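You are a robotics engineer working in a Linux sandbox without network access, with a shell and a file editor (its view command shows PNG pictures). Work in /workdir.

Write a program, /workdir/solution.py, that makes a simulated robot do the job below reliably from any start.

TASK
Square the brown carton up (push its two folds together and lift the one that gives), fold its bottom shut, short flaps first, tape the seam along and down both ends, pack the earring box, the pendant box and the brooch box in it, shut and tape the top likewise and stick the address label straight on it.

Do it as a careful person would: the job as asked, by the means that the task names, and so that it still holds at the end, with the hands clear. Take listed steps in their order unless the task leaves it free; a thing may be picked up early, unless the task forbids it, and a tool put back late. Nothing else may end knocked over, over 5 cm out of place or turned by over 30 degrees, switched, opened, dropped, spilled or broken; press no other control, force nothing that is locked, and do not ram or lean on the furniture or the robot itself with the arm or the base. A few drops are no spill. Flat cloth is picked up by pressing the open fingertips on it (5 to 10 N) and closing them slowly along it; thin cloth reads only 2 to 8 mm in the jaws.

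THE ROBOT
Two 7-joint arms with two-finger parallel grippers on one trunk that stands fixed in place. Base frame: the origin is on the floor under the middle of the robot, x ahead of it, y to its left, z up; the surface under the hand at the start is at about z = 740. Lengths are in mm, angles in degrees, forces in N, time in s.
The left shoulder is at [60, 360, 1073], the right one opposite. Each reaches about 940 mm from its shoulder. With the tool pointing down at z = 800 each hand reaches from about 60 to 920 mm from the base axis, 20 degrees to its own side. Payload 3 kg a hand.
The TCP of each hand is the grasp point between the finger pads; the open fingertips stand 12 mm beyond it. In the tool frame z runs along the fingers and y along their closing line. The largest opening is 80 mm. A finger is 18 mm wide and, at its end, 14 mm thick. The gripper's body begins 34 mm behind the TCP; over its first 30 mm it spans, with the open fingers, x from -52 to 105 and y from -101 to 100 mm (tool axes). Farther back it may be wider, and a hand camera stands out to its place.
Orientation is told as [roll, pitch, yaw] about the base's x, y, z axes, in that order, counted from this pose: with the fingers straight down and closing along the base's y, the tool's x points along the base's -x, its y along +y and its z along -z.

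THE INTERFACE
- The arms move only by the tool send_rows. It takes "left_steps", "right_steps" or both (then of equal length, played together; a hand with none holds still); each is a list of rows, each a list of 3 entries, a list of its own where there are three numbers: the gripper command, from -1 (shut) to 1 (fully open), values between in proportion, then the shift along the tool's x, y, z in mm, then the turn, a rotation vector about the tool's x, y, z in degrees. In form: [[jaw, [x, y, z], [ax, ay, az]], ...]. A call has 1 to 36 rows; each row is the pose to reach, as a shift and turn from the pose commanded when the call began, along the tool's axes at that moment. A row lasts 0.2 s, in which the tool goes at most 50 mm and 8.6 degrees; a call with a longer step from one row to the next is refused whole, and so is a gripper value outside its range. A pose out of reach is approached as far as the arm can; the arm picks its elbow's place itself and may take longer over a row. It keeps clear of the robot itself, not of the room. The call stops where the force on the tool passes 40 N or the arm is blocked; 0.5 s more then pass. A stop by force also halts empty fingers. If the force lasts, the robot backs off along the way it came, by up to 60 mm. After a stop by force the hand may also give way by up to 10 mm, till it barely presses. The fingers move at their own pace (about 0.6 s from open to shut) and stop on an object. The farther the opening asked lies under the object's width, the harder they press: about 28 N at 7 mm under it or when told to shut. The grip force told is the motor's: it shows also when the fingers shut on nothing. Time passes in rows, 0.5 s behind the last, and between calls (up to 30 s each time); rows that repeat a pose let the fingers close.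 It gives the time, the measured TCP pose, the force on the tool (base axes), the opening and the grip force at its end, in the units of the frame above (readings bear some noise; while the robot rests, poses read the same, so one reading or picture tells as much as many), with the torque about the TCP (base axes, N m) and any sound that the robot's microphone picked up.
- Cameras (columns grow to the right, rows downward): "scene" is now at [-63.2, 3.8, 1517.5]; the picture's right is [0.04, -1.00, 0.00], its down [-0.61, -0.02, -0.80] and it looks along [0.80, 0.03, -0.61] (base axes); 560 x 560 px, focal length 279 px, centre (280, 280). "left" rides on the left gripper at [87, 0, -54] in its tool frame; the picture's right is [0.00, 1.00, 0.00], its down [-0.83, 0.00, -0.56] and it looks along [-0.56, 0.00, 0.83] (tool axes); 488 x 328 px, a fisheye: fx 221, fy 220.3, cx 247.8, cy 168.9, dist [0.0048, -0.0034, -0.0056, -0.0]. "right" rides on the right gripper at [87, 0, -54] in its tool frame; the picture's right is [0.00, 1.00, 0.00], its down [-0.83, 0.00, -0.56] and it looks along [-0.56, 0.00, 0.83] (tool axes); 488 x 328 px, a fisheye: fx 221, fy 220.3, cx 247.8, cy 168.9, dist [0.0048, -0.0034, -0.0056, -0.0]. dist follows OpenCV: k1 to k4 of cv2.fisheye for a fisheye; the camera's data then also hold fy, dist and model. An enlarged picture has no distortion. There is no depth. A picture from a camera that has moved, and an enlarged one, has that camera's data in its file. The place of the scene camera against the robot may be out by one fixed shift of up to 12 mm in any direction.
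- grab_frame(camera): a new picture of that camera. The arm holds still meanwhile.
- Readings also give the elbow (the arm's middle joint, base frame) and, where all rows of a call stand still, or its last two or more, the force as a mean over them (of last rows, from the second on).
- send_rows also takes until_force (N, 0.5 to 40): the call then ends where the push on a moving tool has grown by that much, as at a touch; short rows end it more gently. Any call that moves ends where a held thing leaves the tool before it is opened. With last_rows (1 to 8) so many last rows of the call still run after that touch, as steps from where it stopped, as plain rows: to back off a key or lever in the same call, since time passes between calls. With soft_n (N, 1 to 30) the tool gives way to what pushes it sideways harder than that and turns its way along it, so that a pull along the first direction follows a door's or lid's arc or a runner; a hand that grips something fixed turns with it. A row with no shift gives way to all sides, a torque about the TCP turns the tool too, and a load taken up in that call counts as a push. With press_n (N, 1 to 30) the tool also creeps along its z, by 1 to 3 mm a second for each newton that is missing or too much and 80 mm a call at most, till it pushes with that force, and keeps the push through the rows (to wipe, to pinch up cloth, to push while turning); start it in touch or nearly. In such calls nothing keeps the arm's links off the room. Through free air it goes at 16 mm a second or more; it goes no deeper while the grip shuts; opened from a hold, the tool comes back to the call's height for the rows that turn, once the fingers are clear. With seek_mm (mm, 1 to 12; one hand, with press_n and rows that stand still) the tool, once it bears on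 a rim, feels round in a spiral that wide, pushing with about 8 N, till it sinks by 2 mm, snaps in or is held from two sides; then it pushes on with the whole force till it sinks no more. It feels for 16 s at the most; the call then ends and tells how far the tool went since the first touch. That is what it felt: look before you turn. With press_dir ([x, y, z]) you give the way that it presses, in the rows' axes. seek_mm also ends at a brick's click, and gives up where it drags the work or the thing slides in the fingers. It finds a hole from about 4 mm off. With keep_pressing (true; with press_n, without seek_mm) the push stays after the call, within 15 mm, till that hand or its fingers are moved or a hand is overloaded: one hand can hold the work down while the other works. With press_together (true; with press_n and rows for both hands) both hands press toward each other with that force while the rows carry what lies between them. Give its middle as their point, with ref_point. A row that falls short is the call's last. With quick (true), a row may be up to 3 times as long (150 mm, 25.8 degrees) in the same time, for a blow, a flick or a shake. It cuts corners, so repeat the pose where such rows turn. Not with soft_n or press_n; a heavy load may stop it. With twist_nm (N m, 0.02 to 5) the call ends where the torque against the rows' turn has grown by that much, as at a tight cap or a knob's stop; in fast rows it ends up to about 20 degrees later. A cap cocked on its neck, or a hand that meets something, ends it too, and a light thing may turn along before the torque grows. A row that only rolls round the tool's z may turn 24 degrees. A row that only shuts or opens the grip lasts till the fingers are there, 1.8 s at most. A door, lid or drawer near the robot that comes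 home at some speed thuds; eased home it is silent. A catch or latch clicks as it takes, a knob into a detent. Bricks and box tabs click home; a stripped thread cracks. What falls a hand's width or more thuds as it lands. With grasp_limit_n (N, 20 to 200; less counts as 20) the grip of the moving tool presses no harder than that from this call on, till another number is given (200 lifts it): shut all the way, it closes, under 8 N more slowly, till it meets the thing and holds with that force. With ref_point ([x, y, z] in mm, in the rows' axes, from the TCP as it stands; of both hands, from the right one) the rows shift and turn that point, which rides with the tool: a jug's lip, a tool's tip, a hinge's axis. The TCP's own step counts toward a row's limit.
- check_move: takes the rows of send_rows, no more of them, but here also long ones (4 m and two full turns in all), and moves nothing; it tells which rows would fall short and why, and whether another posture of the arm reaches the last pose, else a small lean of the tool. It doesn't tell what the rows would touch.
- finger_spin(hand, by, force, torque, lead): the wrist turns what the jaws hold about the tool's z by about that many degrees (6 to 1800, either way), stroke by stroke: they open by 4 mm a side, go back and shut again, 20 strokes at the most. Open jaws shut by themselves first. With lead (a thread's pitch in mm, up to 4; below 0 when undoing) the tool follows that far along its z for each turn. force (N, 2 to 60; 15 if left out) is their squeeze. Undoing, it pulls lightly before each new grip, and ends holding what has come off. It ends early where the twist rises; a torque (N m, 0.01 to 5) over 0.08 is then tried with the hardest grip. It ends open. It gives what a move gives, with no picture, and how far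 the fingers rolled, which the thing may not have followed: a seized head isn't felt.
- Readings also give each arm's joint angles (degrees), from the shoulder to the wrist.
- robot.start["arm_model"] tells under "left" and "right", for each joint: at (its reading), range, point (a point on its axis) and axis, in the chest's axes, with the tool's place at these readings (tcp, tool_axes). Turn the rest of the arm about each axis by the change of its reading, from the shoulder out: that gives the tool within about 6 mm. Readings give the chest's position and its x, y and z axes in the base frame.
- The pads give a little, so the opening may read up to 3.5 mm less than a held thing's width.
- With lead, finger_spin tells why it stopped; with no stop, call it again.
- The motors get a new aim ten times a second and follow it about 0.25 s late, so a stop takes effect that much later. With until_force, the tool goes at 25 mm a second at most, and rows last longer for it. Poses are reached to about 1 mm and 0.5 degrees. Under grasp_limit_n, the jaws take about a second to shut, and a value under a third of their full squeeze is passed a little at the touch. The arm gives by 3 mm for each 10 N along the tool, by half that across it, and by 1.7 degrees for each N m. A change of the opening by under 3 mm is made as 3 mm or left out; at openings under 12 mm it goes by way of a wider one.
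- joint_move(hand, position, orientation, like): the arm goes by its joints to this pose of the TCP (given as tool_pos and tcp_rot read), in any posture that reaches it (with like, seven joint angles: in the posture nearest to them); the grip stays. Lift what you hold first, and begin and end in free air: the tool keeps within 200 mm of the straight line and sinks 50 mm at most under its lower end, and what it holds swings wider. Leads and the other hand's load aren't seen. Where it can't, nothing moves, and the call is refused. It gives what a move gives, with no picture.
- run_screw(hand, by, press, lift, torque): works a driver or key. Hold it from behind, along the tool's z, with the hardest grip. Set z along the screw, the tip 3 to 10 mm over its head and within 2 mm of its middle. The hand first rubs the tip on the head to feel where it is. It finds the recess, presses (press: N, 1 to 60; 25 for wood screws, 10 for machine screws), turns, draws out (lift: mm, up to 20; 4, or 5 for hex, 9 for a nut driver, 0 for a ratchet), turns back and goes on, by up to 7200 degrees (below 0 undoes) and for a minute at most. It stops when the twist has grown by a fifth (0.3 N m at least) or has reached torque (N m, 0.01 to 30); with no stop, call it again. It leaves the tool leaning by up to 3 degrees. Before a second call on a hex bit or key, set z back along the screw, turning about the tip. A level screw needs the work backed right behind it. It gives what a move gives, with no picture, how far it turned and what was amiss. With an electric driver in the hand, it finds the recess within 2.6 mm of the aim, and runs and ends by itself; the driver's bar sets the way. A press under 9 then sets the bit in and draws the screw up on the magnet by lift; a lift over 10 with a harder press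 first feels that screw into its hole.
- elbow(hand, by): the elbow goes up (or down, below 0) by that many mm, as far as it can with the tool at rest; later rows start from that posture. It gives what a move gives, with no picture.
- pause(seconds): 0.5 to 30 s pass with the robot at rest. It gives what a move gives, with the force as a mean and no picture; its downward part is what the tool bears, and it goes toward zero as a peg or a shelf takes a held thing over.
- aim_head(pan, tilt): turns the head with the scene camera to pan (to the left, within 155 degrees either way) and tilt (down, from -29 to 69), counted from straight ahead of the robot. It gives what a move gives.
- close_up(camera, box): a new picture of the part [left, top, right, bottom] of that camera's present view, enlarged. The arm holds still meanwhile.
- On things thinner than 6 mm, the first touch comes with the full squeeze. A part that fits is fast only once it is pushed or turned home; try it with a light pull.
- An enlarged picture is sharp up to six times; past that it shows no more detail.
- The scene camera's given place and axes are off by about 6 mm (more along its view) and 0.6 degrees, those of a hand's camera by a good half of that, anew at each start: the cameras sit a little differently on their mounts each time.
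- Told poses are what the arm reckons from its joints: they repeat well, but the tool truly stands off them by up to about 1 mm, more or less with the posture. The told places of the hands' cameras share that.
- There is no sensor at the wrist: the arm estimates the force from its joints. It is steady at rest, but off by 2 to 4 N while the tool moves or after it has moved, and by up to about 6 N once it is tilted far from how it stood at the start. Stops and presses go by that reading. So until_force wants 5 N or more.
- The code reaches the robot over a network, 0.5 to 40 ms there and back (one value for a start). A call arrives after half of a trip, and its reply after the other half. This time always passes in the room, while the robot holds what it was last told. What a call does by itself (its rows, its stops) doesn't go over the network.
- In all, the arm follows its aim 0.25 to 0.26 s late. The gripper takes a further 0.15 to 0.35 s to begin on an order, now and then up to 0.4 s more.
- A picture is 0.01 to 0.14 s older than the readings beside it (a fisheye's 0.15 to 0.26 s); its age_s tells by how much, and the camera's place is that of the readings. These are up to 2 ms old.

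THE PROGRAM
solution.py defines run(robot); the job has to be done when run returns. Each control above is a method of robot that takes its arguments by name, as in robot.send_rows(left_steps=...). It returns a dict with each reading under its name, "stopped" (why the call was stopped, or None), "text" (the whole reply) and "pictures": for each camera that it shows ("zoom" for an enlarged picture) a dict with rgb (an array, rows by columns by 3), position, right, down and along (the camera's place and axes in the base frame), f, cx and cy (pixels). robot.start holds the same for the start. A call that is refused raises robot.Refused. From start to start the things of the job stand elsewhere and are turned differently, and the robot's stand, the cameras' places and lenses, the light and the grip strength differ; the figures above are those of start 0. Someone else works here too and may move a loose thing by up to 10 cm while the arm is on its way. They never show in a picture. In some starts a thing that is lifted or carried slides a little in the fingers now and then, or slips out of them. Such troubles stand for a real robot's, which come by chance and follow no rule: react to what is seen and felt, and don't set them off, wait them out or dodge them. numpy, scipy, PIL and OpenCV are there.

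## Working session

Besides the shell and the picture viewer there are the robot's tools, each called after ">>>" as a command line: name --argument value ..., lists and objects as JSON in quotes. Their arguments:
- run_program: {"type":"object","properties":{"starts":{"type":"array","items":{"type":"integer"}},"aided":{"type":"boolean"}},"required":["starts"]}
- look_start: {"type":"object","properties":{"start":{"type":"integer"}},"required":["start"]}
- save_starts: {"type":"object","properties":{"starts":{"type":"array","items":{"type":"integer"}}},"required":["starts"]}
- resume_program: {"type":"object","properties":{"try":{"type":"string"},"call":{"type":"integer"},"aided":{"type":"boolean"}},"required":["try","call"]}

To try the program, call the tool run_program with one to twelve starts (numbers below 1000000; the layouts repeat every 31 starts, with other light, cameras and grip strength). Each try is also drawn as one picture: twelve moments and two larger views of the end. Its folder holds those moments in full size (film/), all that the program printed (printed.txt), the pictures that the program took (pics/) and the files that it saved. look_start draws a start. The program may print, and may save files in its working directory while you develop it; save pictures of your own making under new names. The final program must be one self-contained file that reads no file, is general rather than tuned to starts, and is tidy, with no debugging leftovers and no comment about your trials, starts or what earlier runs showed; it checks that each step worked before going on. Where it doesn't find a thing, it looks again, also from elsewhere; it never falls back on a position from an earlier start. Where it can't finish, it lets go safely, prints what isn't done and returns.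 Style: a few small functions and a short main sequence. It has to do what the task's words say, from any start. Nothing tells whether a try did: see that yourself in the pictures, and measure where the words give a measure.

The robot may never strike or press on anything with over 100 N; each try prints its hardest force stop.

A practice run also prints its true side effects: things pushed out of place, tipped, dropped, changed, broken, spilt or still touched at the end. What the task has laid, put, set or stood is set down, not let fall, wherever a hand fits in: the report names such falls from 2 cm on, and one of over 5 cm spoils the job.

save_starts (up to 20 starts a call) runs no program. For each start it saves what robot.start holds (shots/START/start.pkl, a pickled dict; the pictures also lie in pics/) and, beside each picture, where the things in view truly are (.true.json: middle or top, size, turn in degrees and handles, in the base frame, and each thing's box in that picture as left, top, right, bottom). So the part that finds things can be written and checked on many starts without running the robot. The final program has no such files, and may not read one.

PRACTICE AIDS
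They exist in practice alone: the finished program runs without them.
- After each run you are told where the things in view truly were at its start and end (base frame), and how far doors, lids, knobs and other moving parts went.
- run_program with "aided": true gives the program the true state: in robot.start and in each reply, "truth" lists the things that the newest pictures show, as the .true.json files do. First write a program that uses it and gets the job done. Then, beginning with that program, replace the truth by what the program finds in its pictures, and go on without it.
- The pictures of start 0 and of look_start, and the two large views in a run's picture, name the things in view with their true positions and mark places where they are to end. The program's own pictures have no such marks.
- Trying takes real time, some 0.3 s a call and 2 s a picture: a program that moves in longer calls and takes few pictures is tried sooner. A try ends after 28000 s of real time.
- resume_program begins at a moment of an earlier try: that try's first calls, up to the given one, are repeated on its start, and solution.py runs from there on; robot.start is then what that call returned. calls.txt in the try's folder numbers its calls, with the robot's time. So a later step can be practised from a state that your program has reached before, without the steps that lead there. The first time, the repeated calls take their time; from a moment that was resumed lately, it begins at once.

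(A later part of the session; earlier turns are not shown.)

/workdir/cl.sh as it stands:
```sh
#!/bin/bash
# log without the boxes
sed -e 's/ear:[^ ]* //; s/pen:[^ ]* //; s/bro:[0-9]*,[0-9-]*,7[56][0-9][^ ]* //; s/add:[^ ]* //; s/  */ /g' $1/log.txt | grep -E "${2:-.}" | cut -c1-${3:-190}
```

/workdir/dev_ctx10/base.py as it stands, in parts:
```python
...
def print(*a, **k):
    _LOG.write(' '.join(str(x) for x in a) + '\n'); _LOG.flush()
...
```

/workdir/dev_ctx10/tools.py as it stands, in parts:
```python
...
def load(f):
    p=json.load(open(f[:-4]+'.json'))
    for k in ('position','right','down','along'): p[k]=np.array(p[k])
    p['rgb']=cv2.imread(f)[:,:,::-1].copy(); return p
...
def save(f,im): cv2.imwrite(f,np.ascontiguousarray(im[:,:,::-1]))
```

```bash
cd /workdir && python3 brief.py runs/072_start{107,97,103,104,112,113,115,117,118} | grep -v -E "^ see #[0-9]+ s standing|^ plan \[0(, 0)*\]$" | cut -c1-230
```

```text
##### runs/072_start107
#0 look_round 20:21:09
 calibrated True 0.87 
 see #22 s address label [823 146 -16] 0.81,0.50,0.81,0.62,0.81,0.27 err [-3.6 1.4 0.8]
 table Table(front=532, left=311) [622. -178.4 740. ]
#30 bring_near
 plan [3, 5, 0] pull pen r1/35 [798 30 169]; pull pen r1/35 [768 48 169]; pull pen r2/10 [750 18 169]; carr ear l1/0 [582 261 0]; pull pen r2/10 [690 53 169]; carr pen l0/0 [662 261 0];
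 plan [3, 5, 0] pull pen r1/35 [768 48 169]; pull pen r2/10 [750 18 169]; carr ear l1/0 [582 261 0]; pull pen r2/10 [690 53 169]; carr pen l0/0 [662 261 0];
 plan [3, 6, 0] pull pen r2/10 [750 18 169]; carr ear l1/0 [582 261 0]; pull pen r2/10 [690 53 169]; carr pen l0/0 [662 261 0];
 plan [3, 6, 0] carr ear l1/0 [582 261 0]; pull pen r2/10 [690 53 169]; carr pen l0/0 [662 261 0];
 plan [0, 6, 0] pull pen r2/10 [690 53 169]; carr pen l0/0 [662 261 0];
 plan [0, 3, 0] carr pen l0/0 [662 261 0];
 see #156 s pendant box [658 261 0] 0.55,0.46,0.90,0.47,0.90,0.48 err [-3.6 -0.4 -0.1]
#170 open_up
 see #171 s pendant box [658 261 0] 0.50,0.47,0.87,0.47,0.87,0.48 err [-3.7 -0.3 -0.1]
#180 square_up #200 stand
 see #201 s pendant box [658 261 0] 0.56,0.44,0.88,0.47,0.88,0.48 err [-3.6 -0.4 -0.1]
#210 shut_short_flaps
#218 turn_seam_ahead
#226 shut_long_flaps
#233 tape
#262 tape_seam:21 HEARD snap
 tape 62
#275 turn_upright
 see #276 s pendant box [658 261 0] 0.55,0.46,0.89,0.48,0.89,0.47 err [-3.6 -0.4 -0.1]
#292 open_wide
#298 earring
#325 pendant
#343 brooch
#361 shut_short_flaps
#369 turn_seam_ahead
#378 shut_long_flaps
#385 tape
#414 tape_seam:21 HEARD snap
 tape 70
#426 push_gun_back #426 put_label_on
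 see #427 address label NONE 0.35 None
 see #428 s address label [823 146 -16] 0.81,0.50,0.81,0.60,0.81,0.61 err [-3.6 1.4 0.8]
#444 press_label
end 20:43:40 20:43:40
The carton is packed, taped and labelled.

##### runs/072_start97
#0 look_round 20:21:34
 calibrated True 0.90 
 table Table(front=533, left=361) [623. -152.7 740. ]
#30 bring_near
 plan [2, 0, 3] carr ear l1/0 [583 311 0]; carr bro l0/0 [663 311 90];
 plan [0, 0, 3] carr bro l0/0 [663 311 90];
#103 open_up
#113 square_up #133 stand
#143 shut_short_flaps
#151 turn_seam_ahead
#159 shut_long_flaps
#166 tape
#195 tape_seam:21 HEARD snap
 tape 62
#208 turn_upright
#225 open_wide
#231 earring
#257 pendant
#274 brooch
#291 shut_short_flaps
#299 turn_seam_ahead
#308 shut_long_flaps
#315 tape
#344 tape_seam:21 HEARD snap
 tape 70
#356 push_gun_back #356 put_label_on
 see #357 address label NONE 0.35 None
#373 press_label
end 21:00:56 21:00:56
The carton is packed, taped and labelled.

##### runs/072_start103
#0 look_round 20:21:35
 calibrated True 0.86 
 table Table(front=586, left=360) [676. -88.1 740. ]
#30 bring_near
 plan [2, 0, 3] carr ear l0/0 [686 310 45]; carr bro l0/0 [766 310 0];
 plan [0, 0, 3] carr bro l0/0 [776 310 0];
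 see #99 s brooch box [781 309 0] 0.89,0.89,0.43,0.39,0.42,0.49 err [3.8 -0.9 -0.1]
 see #108 s brooch box [781 309 0] 0.90,0.91,0.47,0.39,0.56,0.49 err [3.7 -0.9 -0.2]
#114 open_up
 see #115 s brooch box [781 309 0] 0.91,0.91,0.47,0.55,0.41,0.50 err [3.7 -0.9 -0.1]
#124 square_up #144 stand
 see #145 s brooch box [781 309 0] 0.91,0.91,0.49,0.46,0.43,0.71 err [3.7 -0.9 0. ]
#154 shut_short_flaps
#162 turn_seam_ahead
#170 shut_long_flaps
#177 tape
#206 tape_seam:21 HEARD snap
 tape 62
#218 turn_upright
 see #219 s brooch box [781 309 0] 0.91,0.91,0.52,0.63,0.48,0.42 err [3.8 -0.9 -0.1]
#235 open_wide
#241 earring
 see #242 s brooch box [781 309 0] 0.91,0.39,0.91,0.48,0.72,0.40 err [3.8 -0.9 -0.1]
 see #251 earring box NONE 0.41,0.22,0.14,0.49,0.40,0.57 None
 see #251 s brooch box [781 309 0] 0.92,0.43,0.36,0.40,0.28,0.92 err [3.7 -0.9 -0.1]
#271 pendant
 see #272 s brooch box [781 309 0] 0.55,0.92,0.39,0.44,0.29,0.46 err [3.8 -0.9 -0.1]
 see #275 pendant box NONE 0.35 the pendant box is no longer where it was
TROUBLE the pendant box is no longer where it was lF[1 0 1]w74 rF[0 1 0]w78 Bt=-49 Ft=-47 Lw=88 bro:723,-19,792/-91/90 ear:636,-20,759/179/1 pen:642,167,754/-28/0 bro:777,310,756/180/0 add:894,125,815/-110/0
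 see #284 s brooch box [781 309 0] 0.92,0.92,0.49,0.31,0.52,0.28 err [3.8 -0.9 -0. ]
 plan [2, 0] carr pen l2/45 [646 310 0];
 see #302 s brooch box [781 309 0] 0.42,0.92,0.68,0.92,0.49,0.55 err [3.8 -0.9 -0.1]
#319 brooch
 see #320 s brooch box [781 309 0] 0.49,0.91,0.91,0.49,0.91,0.32 err [3.8 -0.9 -0.1]
#336 shut_short_flaps
#344 turn_seam_ahead
#354 shut_long_flaps
#362 tape
#391 tape_seam:21 HEARD snap
 tape 70
#403 push_gun_back #403 put_label_on
 see #404 address label NONE 0.47 None
#420 press_label
end 20:42:54 20:42:54
The carton is packed, taped and labelled.

##### runs/072_start104
#0 look_round 20:21:34
 see #2 s lying [668 -199 -97 5] 0.65 err [0.5 -13.2 -0. ]
 calibrated True 0.86 
 table Table(front=536, left=312) [626. -175.2 740. ]
#30 bring_near
 see #31 s pendant box [633 165 74] 0.88,0.88,0.57,0.88,0.46,0.46 err [3.7 1.5 0. ]
 see #31 s brooch box [717 212 96] 0.85,0.66,0.45,0.88,0.39,0.53 err [3.9 0.6 -0.5]
 plan [3, 0, 0] carr ear l2/0 [586 262 0];
 see #60 s earring box [590 264 0] 0.91,0.54,0.91,0.42,0.57,0.60 err [3.9 1.7 -0.5]
 see #60 s pendant box [633 165 74] 0.90,0.90,0.57,0.90,0.44,0.44 err [3.7 1.5 -0.1]
 see #60 s brooch box [717 212 96] 0.89,0.66,0.47,0.39,0.54,0.53 err [4. 0.5 -0.4]
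 see #69 s earring box [590 264 -1] 0.91,0.54,0.90,0.44,0.60,0.57 err [3.8 1.8 -0.5]
 see #69 s pendant box [633 165 74] 0.90,0.66,0.57,0.90,0.44,0.44 err [3.7 1.5 -0. ]
 see #69 s brooch box [717 212 95] 0.85,0.66,0.45,0.36,0.53,0.54 err [3.9 0.6 -0.6]
#75 open_up
 see #76 s earring box [590 264 90] 0.91,0.56,0.41,0.57,0.60,0.54 err [3.8 1.7 -0.5]
 see #76 s pendant box [633 165 74] 0.89,0.88,0.57,0.89,0.44,0.44 err [3.7 1.4 0. ]
 see #76 s brooch box [717 212 96] 0.88,0.66,0.46,0.39,0.54,0.53 err [4. 0.6 -0.3]
#85 square_up #105 stand
 see #106 s earring box [590 264 90] 0.90,0.57,0.46,0.58,0.56,0.48 err [3.8 1.8 -0.5]
 see #106 s pendant box [633 165 74] 0.90,0.73,0.57,0.90,0.66,0.43 err [3.7 1.5 -0. ]
 see #106 s brooch box [717 212 96] 0.88,0.69,0.52,0.52,0.60,0.65 err [3.9 0.6 -0.5]
#115 shut_short_flaps
#123 turn_seam_ahead
#131 shut_long_flaps
#138 tape
#167 tape_seam:21 HEARD snap
 tape 62
#180 turn_upright
 see #181 s earring box [590 264 0] 0.89,0.57,0.45,0.58,0.58,0.48 err [3.8 1.8 -0.4]
 see #181 s pendant box [633 165 74] 0.90,0.90,0.57,0.90,0.42,0.43 err [3.7 1.5 -0.1]
 see #181 s brooch box [717 212 95] 0.88,0.70,0.54,0.55,0.54,0.60 err [3.9 0.6 -0.5]
#197 open_wide
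#203 earring
 see #204 s earring box [590 264 90] 0.91,0.57,0.58,0.37,0.59,0.48 err [3.8 1.8 -0.5]
 see #204 s pendant box [633 165 74] 0.91,0.66,0.57,0.91,0.42,0.43 err [3.7 1.5 -0. ]
 see #204 s brooch box [717 212 96] 0.88,0.69,0.45,0.39,0.60,0.45 err [3.9 0.6 -0.4]
 see #213 s earring box [590 264 89] 0.89,0.57,0.89,0.55,0.56,0.52 err [3.8 1.8 -0.5]
 see #213 s pendant box [633 166 74] 0.92,0.92,0.57,0.92,0.60,0.42 err [3.7 1.5 0. ]
 see #213 s brooch box [717 212 96] 0.88,0.42,0.69,0.34,0.88,0.61 err [3.9 0.6 -0.4]
#229 pendant
 see #230 s pendant box [633 166 74] 0.91,0.92,0.57,0.91,0.43,0.45 err [3.7 1.5 0.1]
 see #230 s brooch box [717 212 95] 0.89,0.41,0.69,0.35,0.62,0.65 err [3.9 0.6 -0.5]
#246 brooch
 see #247 s brooch box [717 212 95] 0.89,0.38,0.69,0.35,0.62,0.65 err [3.9 0.6 -0.6]
#263 shut_short_flaps
#271 turn_seam_ahead
#280 shut_long_flaps
#288 tape
#317 tape_seam:21 HEARD snap
 tape 70
#329 push_gun_back #329 put_label_on
 see #330 address label NONE 0.37 None
#346 press_label
end 20:40:43 20:40:43
The carton is packed, taped and labelled.

##### runs/072_start112
#0 look_round 20:20:49
 calibrated True 0.88 
 table Table(front=534, left=410) [624. -126.1 740. ]
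#30 bring_near
 plan [3, 0, 0] carr ear l2/0 [664 360 0];
 see #44 earring box NONE 0.09 the earring box is no longer where it was
TROUBLE the earring box is no longer where it was lF[1 -2 -2]w74 rF[-1 1 1]w80 Lw=2 bro:667,-108,742/-96/0 ear:772,56,755/-133/0 pen:626,237,754/-95/0 bro:585,345,756/-108/0 add:801,240,815/-79/0
 plan [3, 0, 0] carr ear l0/0 [664 360 0];
#81 open_up
#91 square_up #111 stand
#121 shut_short_flaps
#129 turn_seam_ahead
#137 shut_long_flaps
#144 tape
#173 tape_seam:21 HEARD snap
 tape 60
#185 turn_upright
#202 open_wide
#208 earring
#235 pendant
#244 pack:8 lF[2 1 -1]w50g0 rF[-1 0 1]w80 Bt=-47 Ft=-46 Lw=87 bro:667,-92,792/-92/90 ear:581,-91,759/-3/1 pen:627,235,754/-95/0 bro:585,345,756/-108/0 add:801,240,815/-79/0 HEARD thud STOP stopped in row 8 (left hand): the held th
TROUBLE a move was stopped: stopped in row 8 (left hand): the held thing left the tool; the commanded pose is now the measured one lF[2 1 -1]w50g0 rF[-1 0 1]w80 Bt=-47 Ft=-46 Lw=87 bro:667,-92,792/-92/90 ear:581,-91,759/-3/1 pen:6
#261 pack:8 lF[2 1 -1]w50g0 rF[-2 0 0]w80 Bt=-47 Ft=-46 Lw=87 bro:667,-92,792/-92/90 ear:581,-91,759/-3/1 pen:622,236,754/-94/0 bro:585,345,756/-108/0 add:801,240,815/-79/0 HEARD thud STOP stopped in row 6 (left hand): the held th
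TROUBLE a move was stopped: stopped in row 6 (left hand): the held thing left the tool; the commanded pose is now the measured one lF[2 1 -1]w50g0 rF[-2 0 0]w80 Bt=-47 Ft=-46 Lw=87 bro:667,-92,792/-92/90 ear:581,-91,759/-3/1 pen:6
#286 brooch
#303 shut_short_flaps
#311 turn_seam_ahead
#320 shut_long_flaps
#328 tape
#357 tape_seam:21 HEARD snap
 tape 70
#369 push_gun_back #369 put_label_on
 see #370 address label NONE 0.37 None
#386 press_label
end 20:41:51 20:41:51
The carton is packed, taped and labelled.

##### runs/072_start113
#0 look_round 20:21:08
 calibrated True 0.86 
 table Table(front=535, left=310) [625. -176. 740.]
#30 bring_near
 plan [0, 5, 3] pull pen l2/10 [706 136 158]; carr pen l0/0 [595 260 0]; carr bro l0/0 [685 260 0];
 plan [0, 1, 3] carr pen l0/0 [595 260 0]; carr bro l0/0 [685 260 0];
 plan [0, 0, 3] carr bro l0/0 [685 260 0];
#131 open_up
#141 square_up #161 stand
#171 shut_short_flaps
#179 turn_seam_ahead
#187 shut_long_flaps
#194 tape
#223 tape_seam:21 HEARD snap
 tape 62
#236 turn_upright
#253 open_wide
#259 earring
#285 pendant
#303 brooch
#322 shut_short_flaps
#330 turn_seam_ahead
#339 shut_long_flaps
#347 tape
#376 tape_seam:21 HEARD snap
 tape 70
#388 push_gun_back #388 put_label_on
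 see #389 address label NONE 0.35 None
#405 press_label
end 20:41:52 20:41:52
The carton is packed, taped and labelled.

##### runs/072_start115
#0 look_round 20:20:47
 calibrated True 0.87 
 table Table(front=534, left=211) [624. -176.8 740. ]
#31 bring_near
 plan [3, 3, 3] carr ear l3/45 [584 161 0]; carr pen l2/25 [664 161 0]; carr bro l0/0 [754 161 0];
 plan [0, 3, 3] carr pen l2/25 [664 161 0]; carr bro l0/0 [754 161 0];
 plan [0, 0, 3] carr bro l0/0 [754 161 0];
#133 open_up
#143 square_up #163 stand
#173 shut_short_flaps
#181 turn_seam_ahead
#189 shut_long_flaps
#196 tape
#225 tape_seam:21 HEARD snap
 tape 62
#238 turn_upright
#255 open_wide
#261 earring
#288 pendant
#306 brooch
#325 shut_short_flaps
#333 turn_seam_ahead
#342 shut_long_flaps
#350 tape
#379 tape_seam:21 HEARD snap
 tape 70
#391 push_gun_back #391 put_label_on
 see #392 address label NONE 0.33 None
#408 press_label
end 20:41:32 20:41:32
The carton is packed, taped and labelled.

##### runs/072_start117
#0 look_round 20:20:48
 calibrated True 0.93 
 table Table(front=533, left=362) [623. -151.7 740. ]
#30 bring_near
 plan [3, 3, 0] carr ear l0/0 [583 312 0]; carr pen l0/45 [803 302 270];
 plan [0, 3, 0] carr pen l0/45 [803 302 270];
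 see #99 s pendant box [799 302 90] 0.43,0.46,0.42,0.91,0.91,0.37 err [-3.7 1.4 -0. ]
#105 open_up
 see #106 s pendant box [799 302 90] 0.41,0.44,0.41,0.74,0.90,0.66 err [-3.7 1.4 -0. ]
#115 square_up
#118 break_creases:19 lF[0 4 6]w80 rF[0 -2 3]w36 Lw=60 bro:633,-141,748/-91/3 ear:583,312,755/89/0 pen:803,301,754/0/0 bro:719,265,756/83/0 add:840,135,815/-90/0 STOP stopped in row 21 (left hand): the force on the tool passed its
TROUBLE a move was stopped: stopped in row 21 (left hand): the force on the tool passed its limit at 40 N (the readings are from after the stop); the commanded pose is now the measured one lF[0 4 6]w80 rF[0 -2 3]w36 Lw=60 bro:633,
#130 break_creases:19 lF[-2 7 6]w80 rF[2 -5 4]w37 Lw=55 bro:635,-98,750/-91/5 ear:583,312,755/89/0 pen:803,301,754/0/0 bro:719,265,756/83/0 add:840,135,815/-90/0 STOP stopped in row 21 (left hand): the force on the tool passed its
TROUBLE a move was stopped: stopped in row 21 (left hand): the force on the tool passed its limit at 40 N (the readings are from after the stop); the commanded pose is now the measured one lF[-2 7 6]w80 rF[2 -5 4]w37 Lw=55 bro:635
#161 stand
 see #162 s pendant box [799 302 90] 0.50,0.41,0.42,0.91,0.91,0.36 err [-3.7 1.4 -0. ]
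#171 shut_short_flaps
#179 turn_seam_ahead
#187 shut_long_flaps
#194 tape
#223 tape_seam:21 HEARD snap
 tape 62
#236 turn_upright
 see #237 s pendant box [799 302 90] 0.41,0.49,0.42,0.74,0.91,0.67 err [-3.7 1.4 0. ]
#253 open_wide
#259 earring
 see #260 s pendant box [799 302 90] 0.41,0.48,0.41,0.73,0.91,0.67 err [-3.7 1.4 0. ]
 see #269 s pendant box [799 302 90] 0.43,0.49,0.41,0.74,0.91,0.66 err [-3.7 1.4 0. ]
#286 pendant
 see #287 s pendant box [799 302 90] 0.43,0.47,0.42,0.74,0.91,0.91 err [-3.7 1.4 -0. ]
#303 brooch
#320 shut_short_flaps
#328 turn_seam_ahead
#337 shut_long_flaps
#345 tape
#356 tape:9 lF[-1 0 0]w78 rF[2 0 1]w0g25 Ft=40 Lt=88 Lw=88 Rt=89 bro:631,-223,792/176/90 ear:633,-136,759/177/0 pen:633,-137,788/177/0 bro:633,-137,818/-93/0 add:840,135,815/-90/0 red:738,-533,769/18/0 STOP stopped in row 4 (right
TROUBLE a move was stopped: stopped in row 4 (right hand): the held thing left the tool; the commanded pose is now the measured one lF[-1 0 0]w78 rF[2 0 1]w0g25 Ft=40 Lt=88 Lw=88 Rt=89 bro:631,-223,792/176/90 ear:633,-136,759/177/
#388 tape_seam:17 lF[-10 4 33]w80 rF[2 2 2]w22g32 Bt=90 Ft=90 Lt=90 Lw=88 Rt=90 bro:630,-222,792/176/90 ear:632,-135,758/176/0 pen:632,-136,787/176/0 bro:632,-136,817/-94/0 add:840,135,815/-90/0 red:493,-137,1000/-3/90
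#390 tape_seam:18 lF[-8 4 33]w80 rF[-2 3 -1]w22g32 Bt=90 Ft=90 Lt=90 Lw=88 Rt=90 bro:630,-222,792/176/90 ear:632,-135,758/176/0 pen:632,-137,787/176/0 bro:632,-136,817/-94/0 add:840,135,815/-90/0 red:390,-131,927/-3/90
#391 tape_seam:19 lF[-4 1 31]w80 rF[-7 3 -1]w22g32 Bt=90 Ft=90 Lt=90 Lw=88 Rt=90 bro:632,-222,792/176/90 ear:634,-135,758/176/0 pen:634,-137,787/176/0 bro:634,-137,817/-94/0 add:840,135,815/-90/0 red:391,-130,922/-3/90 HEARD rip
#392 tape_seam:20 lF[-4 2 32]w80 rF[-9 4 -2]w22g32 Bt=90 Ft=90 Lt=90 Lw=88 Rt=90 bro:632,-222,792/176/90 ear:634,-135,758/177/0 pen:634,-137,787/176/0 bro:634,-137,817/-93/0 add:840,135,815/-90/0 red:394,-130,897/-2/90 HEARD rip, 
#393 tape_seam:21 lF[-4 1 31]w80 rF[-5 2 -4]w23g32 Bt=90 Ft=90 Lt=90 Lw=88 Rt=90 bro:633,-222,792/176/90 ear:634,-135,758/177/0 pen:634,-137,787/176/0 bro:634,-137,817/-93/0 add:840,135,815/-90/0 red:474,-135,948/-2/90 HEARD snap
#394 tape_seam:22 lF[-4 1 31]w80 rF[0 1 -3]w22g32 Bt=90 Ft=90 Lt=90 Lw=88 Rt=90 bro:633,-222,792/176/90 ear:634,-135,758/177/0 pen:634,-137,787/176/0 bro:634,-137,817/-93/0 add:840,135,815/-90/0 red:441,-133,949/-2/91
 tape 70
#405 push_gun_back #405 put_label_on
 see #406 address label NONE 0.35 None
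#420 park:3 lF[-2 0 0]w80 rF[0 -1 2]w80 Ft=90 Lt=90 Rt=90 bro:632,-222,792/176/90 ear:633,-135,759/177/0 pen:633,-137,788/176/0 bro:633,-136,818/-93/0 add:642,-114,845/-94/1 red:748,-529,769/18/0 STOP the controller broke the call
TROUBLE a move was stopped: the controller broke the call off; the robot may have moved lF[-2 0 0]w80 rF[0 -1 2]w80 Ft=90 Lt=90 Rt=90 bro:632,-222,792/176/90 ear:633,-135,759/177/0 pen:633,-137,788/176/0 bro:633,-136,818/-93/0 add
#429 press_label
end 21:18:42 21:18:42
The carton is packed, taped and labelled.

##### runs/072_start118
#0 look_round 20:21:10
 calibrated True 0.88 
 table Table(front=585, left=411) [675. -136. 740.]
#30 bring_near
 plan [0, 0, 6] pull bro l1/35 [782 116 74]; carr bro l2/0 [625 271 90];
 plan [0, 0, 5] pull bro r1/35 [788 160 75]; carr bro l0/25 [745 171 0]; carr bro l1/0 [625 271 90];
 plan [0, 0, 2] carr bro l0/25 [745 171 0]; carr bro l1/0 [625 271 90];
#140 put_down:2 lF[0 0 1]w41g0 rF[0 -1 -1]w80 Lw=2 bro:698,-102,742/-77/0 ear:682,225,755/-7/0 pen:688,338,754/-88/0 bro:744,171,756/0/0 add:828,275,815/-69/0 red:767,-522,769/7/0 STOP stopped in row 23 (left hand): the held thing
TROUBLE a move was stopped: stopped in row 23 (left hand): the held thing left the tool; the commanded pose is now the measured one lF[0 0 1]w41g0 rF[0 -1 -1]w80 Lw=2 bro:698,-102,742/-77/0 ear:682,225,755/-7/0 pen:688,338,754/-88
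 plan [0, 0, 1] carr bro l1/0 [625 271 90];
#183 open_up
#193 square_up #213 stand
#223 shut_short_flaps
#231 turn_seam_ahead
#239 shut_long_flaps
#246 tape
#275 tape_seam:21 HEARD rip, snap
#280 put_down:3 lF[1 0 0]w80 rF[0 -1 -4]w22g30 Lw=87 bro:705,-58,866/167/90 ear:682,225,755/-7/0 pen:688,338,754/-88/0 bro:625,271,756/90/0 add:828,275,815/-69/0 red:774,-522,769/7/0 STOP stopped in row 5 (right hand): the force o
 tape 62
#287 turn_upright
#304 open_wide
#310 earring
#336 pendant
#353 brooch
#370 shut_short_flaps
#378 turn_seam_ahead
#388 shut_long_flaps
#395 tape
#424 tape_seam:21 HEARD snap
 tape 70
#436 push_gun_back #436 put_label_on
 see #437 address label NONE 0.39 None
#441 take_label:8 lF[3 -2 5]w0 rF[-1 -1 -1]w80 Bt=90 Ft=90 Lt=90 Lw=88 Rt=90 bro:669,-217,792/167/90 ear:685,-133,759/-103/0 pen:686,-133,787/-13/0 bro:687,-133,817/77/0 add:824,273,839/-69/41 red:780,-520,769/6/0 STOP stopped in 
#452 press_label
end 21:03:51 21:03:51
The carton is packed, taped and labelled.
```

```bash
cd /workdir && ./cl.sh runs/072_start106 "^#(17[7-9]|18[0-9]|19[0-9]|20[0-4]) |see #1[78]" 250; ls runs/072_start106 runs/072_start106/film runs/072_start106/pics | head -80; tail -20 runs/072_start106/calls.txt | cut -c1-200
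```

```text
 see #170 s standing [ 633 -151 -5 -2 88 2 88] 0.74,0.75,0.72 err [-2.5 0.6 -0.6]
 see #177 s standing [ 633 -150 -5 44 88 43 88] 0.85,0.85,0.85 err [-1.1 1.1 -0.4]
#178 gun:3 lF[-2 0 -1]w80 rF[1 -1 1]w52 Bb=44 Bt=1 Lb=87 Lw=88 Rb=87 bro:641,-75,866/175/90 red:749,-521,769/10/0 
 see #180 r red tape gun [ 749 -522 10] err [-0.3 -1.1 0. ]
#181 gun:6 lF[-1 1 -2]w80 rF[1 0 -2]w52 Bb=44 Bt=1 Lb=87 Lw=88 Rb=87 bro:641,-75,866/175/90 red:749,-521,769/10/0 
 see #183 r red tape gun [ 749 -522 9] err [ 0.1 -1.5 -0.5]
#184 take:2 lF[0 1 -1]w80 rF[1 0 -2]w44 Bb=44 Bt=1 Lb=87 Lw=88 Rb=87 bro:641,-75,866/175/90 red:749,-521,769/10/0 
#185 take:3 lF[0 1 -1]w80 rF[0 -2 -1]w44 Bb=44 Bt=1 Lb=87 Lw=88 bro:641,-75,866/175/90 red:751,-521,769/10/0 
#186 grip:5 lF[0 0 -1]w80 rF[-1 0 0]w22 Bb=44 Bt=1 Lb=87 Lw=88 bro:641,-75,866/175/90 red:751,-521,769/10/0 
#187 take:6 lF[0 1 -1]w80 rF[2 -2 -4]w22g44 Bb=44 Bt=1 Lb=87 Lw=88 bro:641,-75,866/175/90 red:752,-521,783/10/0 
#188 tape:9 lF[-1 0 -1]w80 rF[1 0 -6]w22g44 Bb=44 Bt=1 Fb=43 Lb=87 Lw=88 Rb=87 bro:641,-75,866/175/90 red:646,-521,1000/10/0 
 see #189 s standing [ 633 -150 -5 45 88 43 88] 0.86,0.86,0.86 err [-1.3 1.2 -0.4]
#190 hold_long_flaps:7 lF[0 2 0]w80 rF[0 -1 -5]w22g44 Bb=44 Bt=1 Fb=43 Lb=87 Lw=88 Rb=87 bro:641,-75,866/175/90 red:646,-521,999/10/0 
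#191 hold_long_flaps:8 lF[-3 1 13]w30 rF[1 -3 -6]w22g44 Bt=1 bro:641,-75,866/175/90 red:646,-521,1000/10/0 
#192 tape_seam:6 lF[-3 2 5]w29 rF[-2 0 -2]w0g34 Bb=87 Bt=1 Fb=87 Lw=88 bro:641,-75,866/175/90 STOP stopped in row 32 (right hand): the held thing left the tool; the commanded pose is now the measured one
#194 grip:5 lF[0 1 5]w41 rF[-2 1 -2]w0g34 Bb=84 Bt=1 Fb=84 Lw=88 bro:641,-75,866/175/90 
#195 let_go:6 lF[0 1 -1]w41 rF[-2 0 -2]w0g34 Bb=52 Fb=52 Lb=88 Lw=88 Rb=88 bro:641,-75,866/175/90 
#196 grip:5 lF[-1 1 -1]w41 rF[-2 1 -2]w12 Bb=52 Fb=52 Lb=88 Lw=88 Rb=88 bro:641,-75,866/175/90 
#197 let_go:6 lF[0 1 -1]w41 rF[-2 2 -2]w12 Bb=52 Fb=52 Lb=88 Lw=88 Rb=88 bro:641,-75,866/175/90 
#198 park:3 lF[-1 0 -1]w78 rF[0 0 -1]w80 Bb=52 Fb=52 Lb=88 Rb=88 bro:641,-75,866/175/90 
#200 park:3 lF[0 0 1]w78 rF[0 0 0]w80 Bb=52 Fb=52 Lb=88 Rb=88 bro:641,-75,866/175/90 
#202 gun:3 lF[-1 0 0]w78 rF[1 -2 0]w52 Bb=52 Lb=88 Lw=88 Rb=88 bro:641,-75,866/175/90 
runs/072_start106:
calls.txt
film
film.png
log.txt
pics
printed.txt
solution.py
views.pkl

runs/072_start106/film:
00_0s.png
01_24s.png
02_49s.png
03_79s.png
04_105s.png
05_128s.png
06_163s.png
07_194s.png
08_234s.png
09_297s.png
10_355s.png
11_416s.png

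runs/072_start106/pics:
000_left.json
000_left.png
000_right.json
000_right.png
000_scene.json
000_scene.png
002_zoom.json
002_zoom.png
006_right.json
006_right.png
010_right.json
010_right.png
014_right.json
014_right.png
019_left.json
019_left.png
023_left.json
023_left.png
025_zoom.json
025_zoom.png
026_zoom.json
026_zoom.png
028_zoom.json
028_zoom.png
032_right.json
032_right.png
035_right.json
035_right.png
037_zoom.json
037_zoom.png
038_zoom.json
038_zoom.png
090_left.json
090_left.png
105_zoom.json
105_zoom.png
106_zoom.json
106_zoom.png
110_left.json
110_left.png
124_zoom.json
124_zoom.png
125_zoom.json
125_zoom.png
133_zoom.json
133_zoom.png
134_zoom.json
134_zoom.png
146_zoom.json
146_zoom.png
169_zoom.json
169_zoom.png
170_zoom.json
170_zoom.png
181_zoom.json
200 390.4 s send_rows
201 390.5 s close_up
202 394.4 s send_rows
203 395.4 s pause
204 395.4 s grab_frame
205 397.2 s send_rows
206 398.2 s pause
207 398.2 s grab_frame
208 400.4 s send_rows
209 401.4 s pause
210 401.4 s grab_frame
211 404.4 s send_rows
212 405.4 s pause
213 405.4 s grab_frame
214 405.5 s close_up
215 406.8 s send_rows
216 408.8 s send_rows
217 411.2 s send_rows
218 413.2 s send_rows
219 415.9 s send_rows
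```

View /workdir/runs/072_start106/film.png

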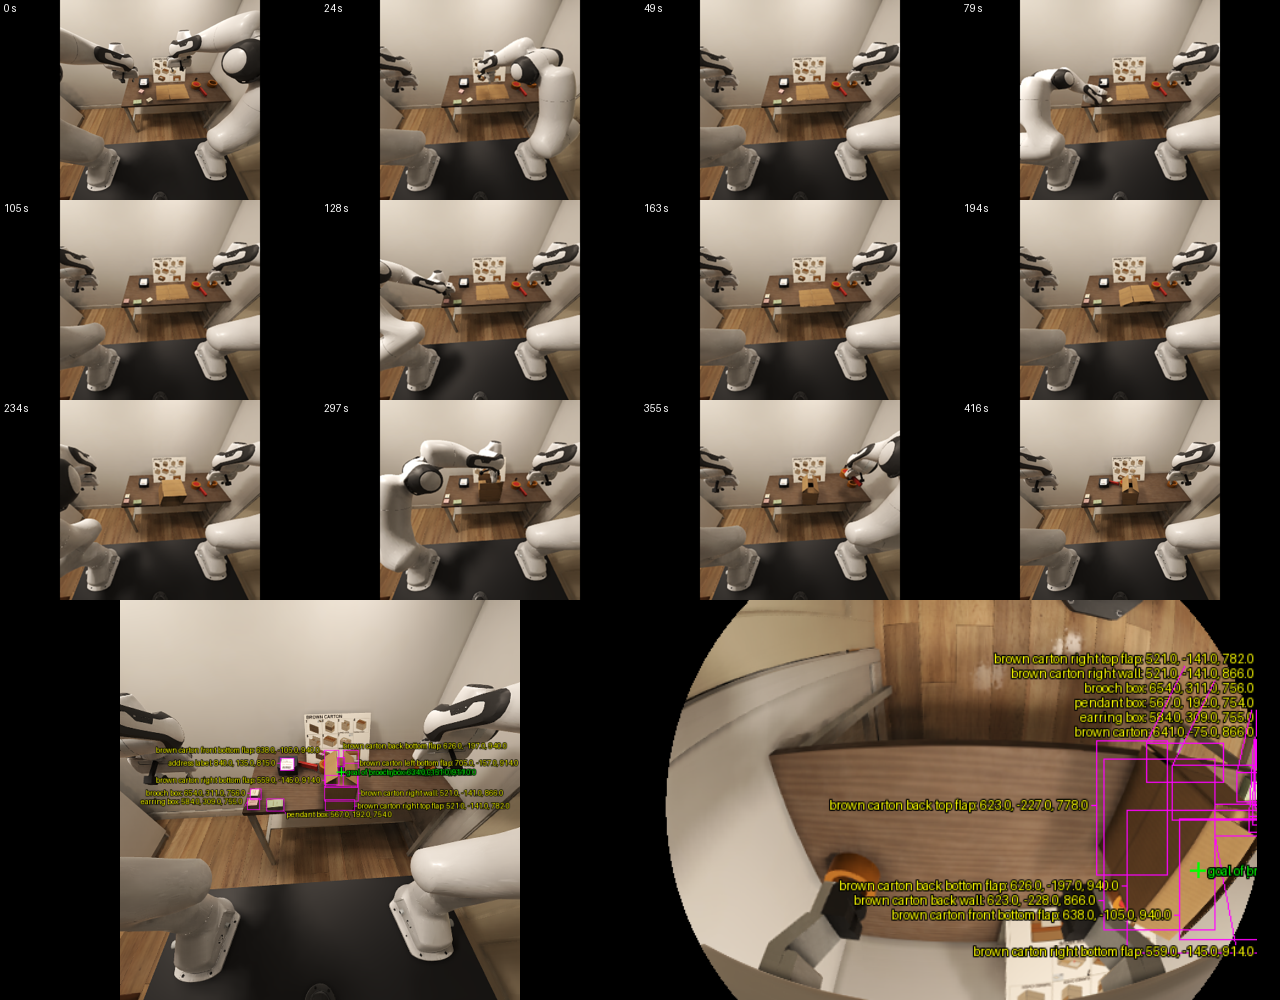

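```bash
cd /workdir && ls runs/072_start106/pics | tail -22 | tr '\n' ' '; cat dev/t7.py; python3 - <<'E'
import pickle
V=pickle.load(open('runs/072_start106/views.pkl','rb'))
print([(v['n'],v['camera']) for v in V])
E
```

```text
208_zoom.json 208_zoom.png 211_right.json 211_right.png 214_right.json 214_right.png 221_zoom.json 221_zoom.png 226_zoom.json 226_zoom.png 234_zoom.json 234_zoom.png 238_right.json 238_right.png 241_right.json 241_right.png 244_right.json 244_right.png 247_right.json 247_right.png 248_zoom.json 248_zoom.png exec(open('/workdir/dev/vt.py').read())
V=load(sys.argv[1])
print([(v['n'],v['camera'][0]) for v in V])
ims=[v['picture']['rgb'] for v in V if v['n'] in map(int,sys.argv[2:])]
sheet(ims,3,400)
[(2, 'scene'), (5, 'right'), (8, 'right'), (11, 'right'), (15, 'left'), (18, 'left'), (20, 'scene'), (21, 'scene'), (22, 'scene'), (25, 'right'), (28, 'right'), (30, 'scene'), (31, 'scene'), (81, 'left'), (92, 'scene'), (93, 'scene'), (96, 'left'), (107, 'scene'), (108, 'scene'), (114, 'scene'), (115, 'scene'), (124, 'scene'), (144, 'scene'), (145, 'scene'), (154, 'scene'), (162, 'scene'), (170, 'scene'), (177, 'scene'), (180, 'right'), (183, 'right'), (189, 'scene'), (193, 'scene'), (201, 'scene'), (204, 'right'), (207, 'right'), (210, 'right'), (213, 'right'), (214, 'scene')]
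```

```bash
cd /workdir && cat dev/vt.py; python3 - <<'E'
from PIL import Image
a=Image.open('runs/072_start106/pics/226_zoom.png'); b=Image.open('runs/072_start106/pics/234_zoom.png')
print(a.size,b.size)
w=Image.new('RGB',(1120,560)); w.paste(a.resize((560,560)),(0,0)); w.paste(b.resize((560,560)),(560,0)); w.save('m.png')
E
```

```text
import sys, pickle, glob, time, os, json
for f in ('p0_core', 'p1_see', 'p2_do', 'p3_box'): exec(open('/workdir/dev/%s.py' % f).read())
np.set_printoptions(precision=1, suppress=True, linewidth=200)
os.chdir('/workdir')
def overlay(view, blocks, S=2, crop=True):
    im = cv2.resize(view.picture['rgb'], None, fx=S, fy=S, interpolation=cv2.INTER_CUBIC).copy()
    m = view.match(blocks, 2); s = m.samples
    pp = view.project(on_blocks(blocks, s)[0])
    for p, a in zip(pp, m.met):
        cv2.circle(im, tuple(int(round(((v + .5) * S - .5) * 8)) for v in p), 10, (0, 255, 0) if a else (255, 0, 0), -1, cv2.LINE_AA, 3)
    if crop and len(pp):
        lo = np.maximum((pp.min(0) * S - 25).astype(int), 0); hi = (pp.max(0) * S + 25).astype(int); im = im[lo[1]:hi[1], lo[0]:hi[0]]
    return im
def sheet(ims, cols, w, f='/workdir/m.png'):
    ims = [cv2.resize(i, None, fx=min(w / i.shape[1], w / i.shape[0]), fy=min(w / i.shape[1], w / i.shape[0]), interpolation=cv2.INTER_AREA) for i in ims]
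    rows = []
    for r in range(0, len(ims), cols):
        h = max(i.shape[0] for i in ims[r:r + cols]); row = np.zeros((h, w * cols, 3), np.uint8)
        for k, i in enumerate(ims[r:r + cols]): row[:i.shape[0], k * w:k * w + i.shape[1]] = i[:, :w]
        rows.append(row)
    cv2.imwrite(f, np.vstack(rows)[:, :, ::-1])
def load(d):
    V = pickle.load(open(d + '/views.pkl', 'rb'))
    for v in V: v['view'] = View(v['picture'], v['error'], Pose(*v['hand']) if v['hand'] else None)
    return V
def true_box(v, n):
    t = v['truth'].get(n)
    return t and vec(*t['centre'][:2], t['yaw'] + 90 * (n == 'pendant box'))
def fake(view, edge=None):
    e = Eyes.__new__(Eyes); e.edge = edge; e.head = lambda *a: view; e.looks = lambda *a: [view]; e.hand = lambda *a: view
    return e
SH = []
_refine = refine
def refine(*a, **k):
    r = _refine(*a, **k); SH.append(round(r[1], 2)); return r
def shares():
    s = list(map(float, SH)); SH.clear(); return s
def layout(s):
    T = {}
    for c in ('scene', 'left', 'right'):
        for t in json.load(open(f'/workdir/shots/{s}/pics/000_{c}.true.json'))['things']: T[t['name']] = t
    return T
(560, 560) (560, 560)
```

View /workdir/m.png

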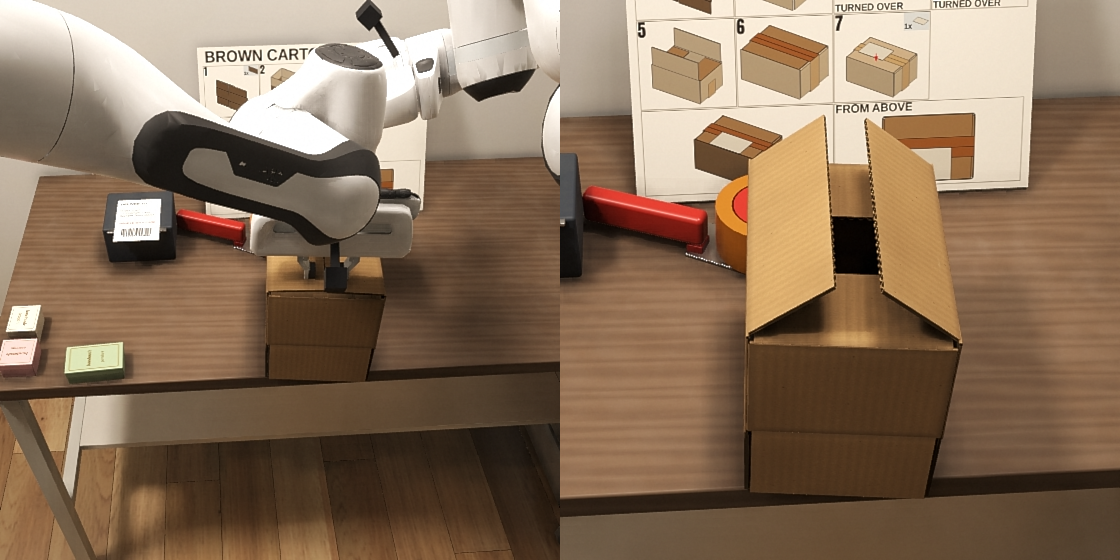

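```bash
cd /workdir && ./cl.sh runs/072_start116 "^#(29[0-9]|30[0-9]|31[0-9]|32[0-9]|35[0-9]|36[0-9]|37[0-4]) " 200 | sed -e 's/Bb=[0-9]* //; s/Lb=[0-9]* //; s/Rb=[0-9]* //; s/Lw=[0-9]* //; s/Fb=[0-9]* //; s/[BFLR]t=[-0-9]* //g'
```

```text
#290 take:6 lF[0 -2 0]w79 rF[0 -2 -5]w22g29 bro:705,-59,866/166/90 red:915,-588,776/-2/3 
#291 put_down:2 lF[-1 -1 0]w79 rF[0 -2 -5]w22g29 bro:705,-59,866/166/90 red:870,-586,782/-1/5 
#292 put_down:3 lF[0 -2 1]w79 rF[-1 -2 -1]w22g29 bro:705,-59,866/166/90 red:871,-587,770/-2/1 
#293 grip:5 lF[-1 -2 1]w79 rF[-1 -3 1]w44 bro:705,-59,866/166/90 red:871,-587,769/-2/0 
#294 put_down:5 lF[0 -2 1]w79 rF[0 -1 -2]w44 bro:705,-59,866/166/90 red:871,-587,769/-2/0 
#295 gun:3 lF[0 0 0]w79 rF[0 0 -1]w52 bro:705,-59,866/166/90 red:871,-587,769/-2/0 
#298 gun:6 lF[0 0 1]w79 rF[0 -1 -1]w52 bro:705,-59,866/166/90 red:871,-587,769/-2/0 
#301 take:2 lF[0 -1 0]w79 rF[1 -3 -1]w45 bro:705,-59,866/166/90 red:871,-587,769/-2/0 
#302 take:3 lF[0 -1 0]w79 rF[-2 -3 -1]w45 bro:705,-59,866/166/90 red:871,-587,769/-2/0 
#303 grip:5 lF[0 -1 1]w79 rF[2 -3 0]w22 bro:705,-59,866/166/90 red:872,-587,769/-1/0 
#304 take:6 lF[0 -1 0]w79 rF[0 -2 0]w22g29 bro:705,-59,866/166/90 red:872,-587,769/-2/0 
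#305 tape:9 lF[1 -1 -1]w79 rF[-1 -4 -5]w22g29 bro:705,-59,866/166/90 red:650,-587,984/-2/1 
#307 hold_long_flaps:7 lF[1 -1 0]w79 rF[0 -2 -5]w22g29 bro:705,-59,866/166/90 red:650,-587,984/-2/1 
#308 hold_long_flaps:8 lF[-1 0 16]w29 rF[0 -2 -4]w22g29 bro:705,-59,866/166/90 red:650,-588,983/-2/1 
#309 tape_seam:6 lF[-2 -1 15]w29 rF[1 -1 -3]w22g29 bro:705,-60,866/166/90 red:874,-165,1014/105/91 
#310 tape_seam:7 lF[-3 0 16]w29 rF[7 -4 -4]w22g30 bro:705,-60,866/166/90 red:857,-162,1017/24/91 
#311 tape_seam:8 lF[-3 0 16]w29 rF[6 -3 -4]w23g29 bro:705,-60,867/166/90 red:850,-161,1060/-9/90 HEARD rip 
#312 tape_seam:9 lF[-2 -1 15]w29 rF[4 -4 8]w22g29 bro:705,-60,866/166/90 red:774,-141,1075/-4/91 HEARD rip 
#313 tape_seam:11 lF[0 1 -1]w29 rF[4 -3 8]w22g29 bro:706,-58,866/166/90 red:774,-140,1075/-1/91 
#314 tape_seam:12 lF[1 0 0]w29 rF[4 -3 8]w22g29 bro:706,-58,866/166/90 red:774,-140,1074/-2/91 
#316 tape_seam:13 lF[-1 -1 -1]w29 rF[3 -2 4]w22g29 bro:704,-58,868/166/90 red:554,-86,1074/-13/91 HEARD snap, rip, rip 
#317 tape_seam:16 lF[0 0 2]w80 rF[3 -1 4]w22g29 bro:705,-59,866/166/90 red:554,-86,1074/-13/91 
#318 tape_seam:17 lF[-6 2 23]w80 rF[3 -1 4]w22g28 bro:705,-59,866/166/90 red:553,-86,1074/-13/90 
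#320 tape_seam:18 lF[-4 0 22]w80 rF[-2 -1 -3]w22g29 bro:705,-59,866/167/90 red:453,-61,998/-13/90 
#321 tape_seam:19 lF[-1 -2 23]w80 rF[-6 0 -3]w22g29 bro:706,-59,866/167/90 red:455,-62,993/-13/90 
#322 tape_seam:20 lF[-1 -1 23]w80 rF[-8 0 -3]w23g30 bro:706,-59,866/167/90 red:457,-62,969/-13/90 HEARD snap 
#323 tape_seam:21 lF[-1 -1 23]w80 rF[-4 1 -4]w24g30 bro:707,-59,866/167/90 red:535,-81,1020/-14/90 
#324 tape_seam:22 lF[-2 -1 23]w80 rF[2 -3 -4]w24g29 bro:707,-59,866/167/90 red:500,-73,1020/-14/90 
#325 tape_seam:23 lF[-1 0 -1]w80 rF[1 -2 -5]w22g29 bro:705,-59,866/167/90 red:524,-233,1064/-16/90 
#326 tape:13 lF[0 0 -2]w80 rF[0 0 -5]w22g29 bro:705,-59,866/167/90 red:652,-588,982/-1/4 
#327 put_down:2 lF[0 -1 1]w80 rF[0 -1 -4]w22g29 bro:705,-59,866/167/90 red:873,-587,776/-1/3 
#328 put_down:3 lF[0 -1 -1]w80 rF[-1 -2 -1]w22g29 bro:705,-59,866/167/90 red:874,-588,769/-1/0 STOP stopped in row 5 (right hand): the force on the tool changed by as much as was asked; the comm
#329 grip:5 lF[0 -1 -1]w80 rF[1 -2 1]w44 bro:705,-59,866/167/90 red:875,-588,769/-1/0 
#350 take:3 lF[0 0 0]w80 rF[-1 -2 0]w43 bro:705,-59,866/167/90 red:875,-588,769/-1/0 
#351 grip:5 lF[0 0 0]w80 rF[0 -1 -1]w22 bro:705,-59,866/167/90 red:875,-587,769/-1/0 
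#352 take:6 lF[0 0 0]w80 rF[0 -2 -6]w22g29 bro:705,-59,866/167/90 red:875,-587,783/-1/0 
#353 tape:9 lF[-1 -1 -1]w80 rF[0 -1 -6]w22g29 bro:705,-59,866/167/90 red:650,-588,999/-1/1 
#355 hold_long_flaps:7 lF[0 -1 0]w80 rF[0 -1 -4]w22g29 bro:705,-59,866/167/90 red:650,-587,999/-1/1 
#356 hold_long_flaps:8 lF[-4 1 13]w31 rF[0 -2 -5]w22g30 bro:705,-60,866/167/90 red:650,-587,1000/-1/1 
#357 tape_seam:6 lF[-3 0 13]w31 rF[1 -2 -5]w22g29 bro:705,-60,866/167/90 red:873,-175,1017/90/92 
#358 tape_seam:7 lF[-4 2 14]w31 rF[5 -4 -4]w22g29 bro:705,-60,866/167/90 red:855,-172,1019/52/92 HEARD rip 
#359 tape_seam:8 lF[-4 1 14]w31 rF[7 -2 -2]w23g29 bro:705,-60,866/167/90 red:847,-171,1063/9/91 HEARD rip 
#360 tape_seam:9 lF[-3 0 14]w31 rF[3 -1 2]w22g29 bro:705,-60,866/167/90 red:771,-152,1074/11/91 HEARD rip, rip, rip 
#361 tape_seam:11 lF[0 -1 -1]w31 rF[3 -1 2]w22g29 bro:705,-59,866/167/90 red:772,-152,1074/13/91 
#362 tape_seam:12 lF[0 -2 -1]w31 rF[2 -2 3]w22g29 bro:705,-59,866/167/90 red:772,-152,1074/13/91 
#364 tape_seam:13 lF[1 0 2]w31 rF[1 -2 3]w22g29 bro:705,-59,867/167/90 red:551,-99,1074/-12/91 HEARD rip, rip, rip, rip, rip 
#365 tape_seam:16 lF[0 -1 -1]w80 rF[2 -2 4]w22g29 bro:705,-59,866/167/90 red:551,-99,1074/-12/91 
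#366 tape_seam:17 lF[-6 2 20]w80 rF[2 -2 3]w22g30 bro:705,-59,866/167/90 red:551,-99,1074/-12/91 
#368 tape_seam:18 lF[-3 -1 19]w80 rF[-3 -1 -2]w22g29 bro:706,-60,866/167/90 red:450,-75,1000/-12/90 HEARD rip 
#369 tape_seam:19 lF[-1 -2 19]w80 rF[-8 1 -3]w23g29 bro:706,-60,866/167/90 red:452,-75,995/-12/90 
#370 tape_seam:20 lF[-1 -2 20]w80 rF[-8 0 -2]w23g29 bro:707,-60,866/167/90 red:455,-76,971/-13/90 HEARD rip, rip 
#371 tape_seam:21 lF[-1 -2 20]w80 rF[-5 0 -4]w24g29 bro:707,-60,866/167/90 red:533,-94,1022/-12/90 HEARD snap 
#372 tape_seam:22 lF[-2 -1 20]w80 rF[2 -3 -4]w24g29 bro:707,-60,866/167/90 red:497,-86,1021/-12/91 
#373 tape_seam:23 lF[1 -1 -1]w80 rF[3 -2 -5]w22g29 bro:706,-59,866/167/90 red:522,-246,1066/-10/91 
#374 tape:13 lF[0 -1 0]w80 rF[0 -2 -5]w22g29 bro:706,-59,866/167/90 red:652,-587,999/-1/0 
```

```bash
cd /workdir && grep -h -B3 "held thing left" runs/06[01]_*/log.txt runs/072_*/log.txt | grep -v TROUBLE | grep -E "^#" | sed -e 's/ lF.*STOP/ STOP/; s/ lF.*//; s/; the commanded.*//' | awk '{printf "%s | ", $0; if ($0 ~ /held thing/) print ""}' | cut -c1-220; grep -l "held thing left" runs/06[01]_*/log.txt runs/072_*/log.txt
```

```text
#54 take:3 | #55 grip:5 | #56 take:6 | #57 put_down:2 STOP stopped in row 4 (right hand): the held thing left the tool | 
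#322 take:3 | #323 grip:5 | #324 take:6 | #325 pack:8 STOP stopped in row 6 (left hand): the held thing left the tool | 
#1665 take:3 | #1666 grip:5 | #1667 take:6 | #1668 put_down:2 STOP stopped in row 5 (left hand): the held thing left the tool | 
#236 take:3 | #237 grip:5 | #238 take:6 | #239 pack:8 STOP stopped in row 5 (left hand): the held thing left the tool | 
#95 take:3 | #96 grip:5 | #97 take:6 | #98 put_down:2 STOP stopped in row 5 (left hand): the held thing left the tool | 
#380 take:3 | #381 grip:5 | #382 take:6 | #383 put_down:2 STOP stopped in row 9 (right hand): the held thing left the tool | 
#299 take:6 | #300 pack:8 | #302 lower_in:7 STOP stopped in row 14 (left hand): the held thing left the tool | 
#160 hold_long_flaps:7 | #161 hold_long_flaps:8 | #162 tape_seam:6 STOP stopped in row 28 (right hand): the held thing left the tool | 
#190 hold_long_flaps:7 | #191 hold_long_flaps:8 | #192 tape_seam:6 STOP stopped in row 32 (right hand): the held thing left the tool | 
#241 take:3 | #242 grip:5 | #243 take:6 | #244 pack:8 STOP stopped in row 8 (left hand): the held thing left the tool | 
#258 take:3 | #259 grip:5 | #260 take:6 | #261 pack:8 STOP stopped in row 6 (left hand): the held thing left the tool | 
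#164 take:3 | #165 grip:5 | #166 take:6 | #167 put_down:2 STOP stopped in row 6 (right hand): the held thing left the tool | 
#353 take:3 | #354 grip:5 | #355 take:6 | #356 tape:9 STOP stopped in row 4 (right hand): the held thing left the tool | 
#137 take:3 | #138 grip:5 | #139 take:6 | #140 put_down:2 STOP stopped in row 23 (left hand): the held thing left the tool | 
runs/060_start37/log.txt
runs/060_start45/log.txt
runs/060_start60/log.txt
runs/060_start80/log.txt
runs/061_start101/log.txt
runs/061_start102/log.txt
runs/061_start122/log.txt
runs/061_start93/log.txt
runs/072_start106/log.txt
runs/072_start112/log.txt
runs/072_start116/log.txt
runs/072_start117/log.txt
runs/072_start118/log.txt
```

```bash
cd /workdir && python3 dev/t7.py runs/072_start110 25 28 31 34 37 40 194 200 231 | tail -1 | cut -c1-300
```

```text
[(2, 's'), (5, 'r'), (8, 'r'), (11, 'r'), (15, 'l'), (18, 'l'), (20, 's'), (21, 's'), (22, 's'), (25, 'r'), (28, 'r'), (31, 'r'), (34, 'r'), (37, 'r'), (40, 'r'), (43, 'r'), (45, 's'), (46, 's'), (96, 'l'), (107, 's'), (108, 's'), (111, 'l'), (121, 's'), (122, 's'), (128, 's'), (129, 's'), (138, 's'
```

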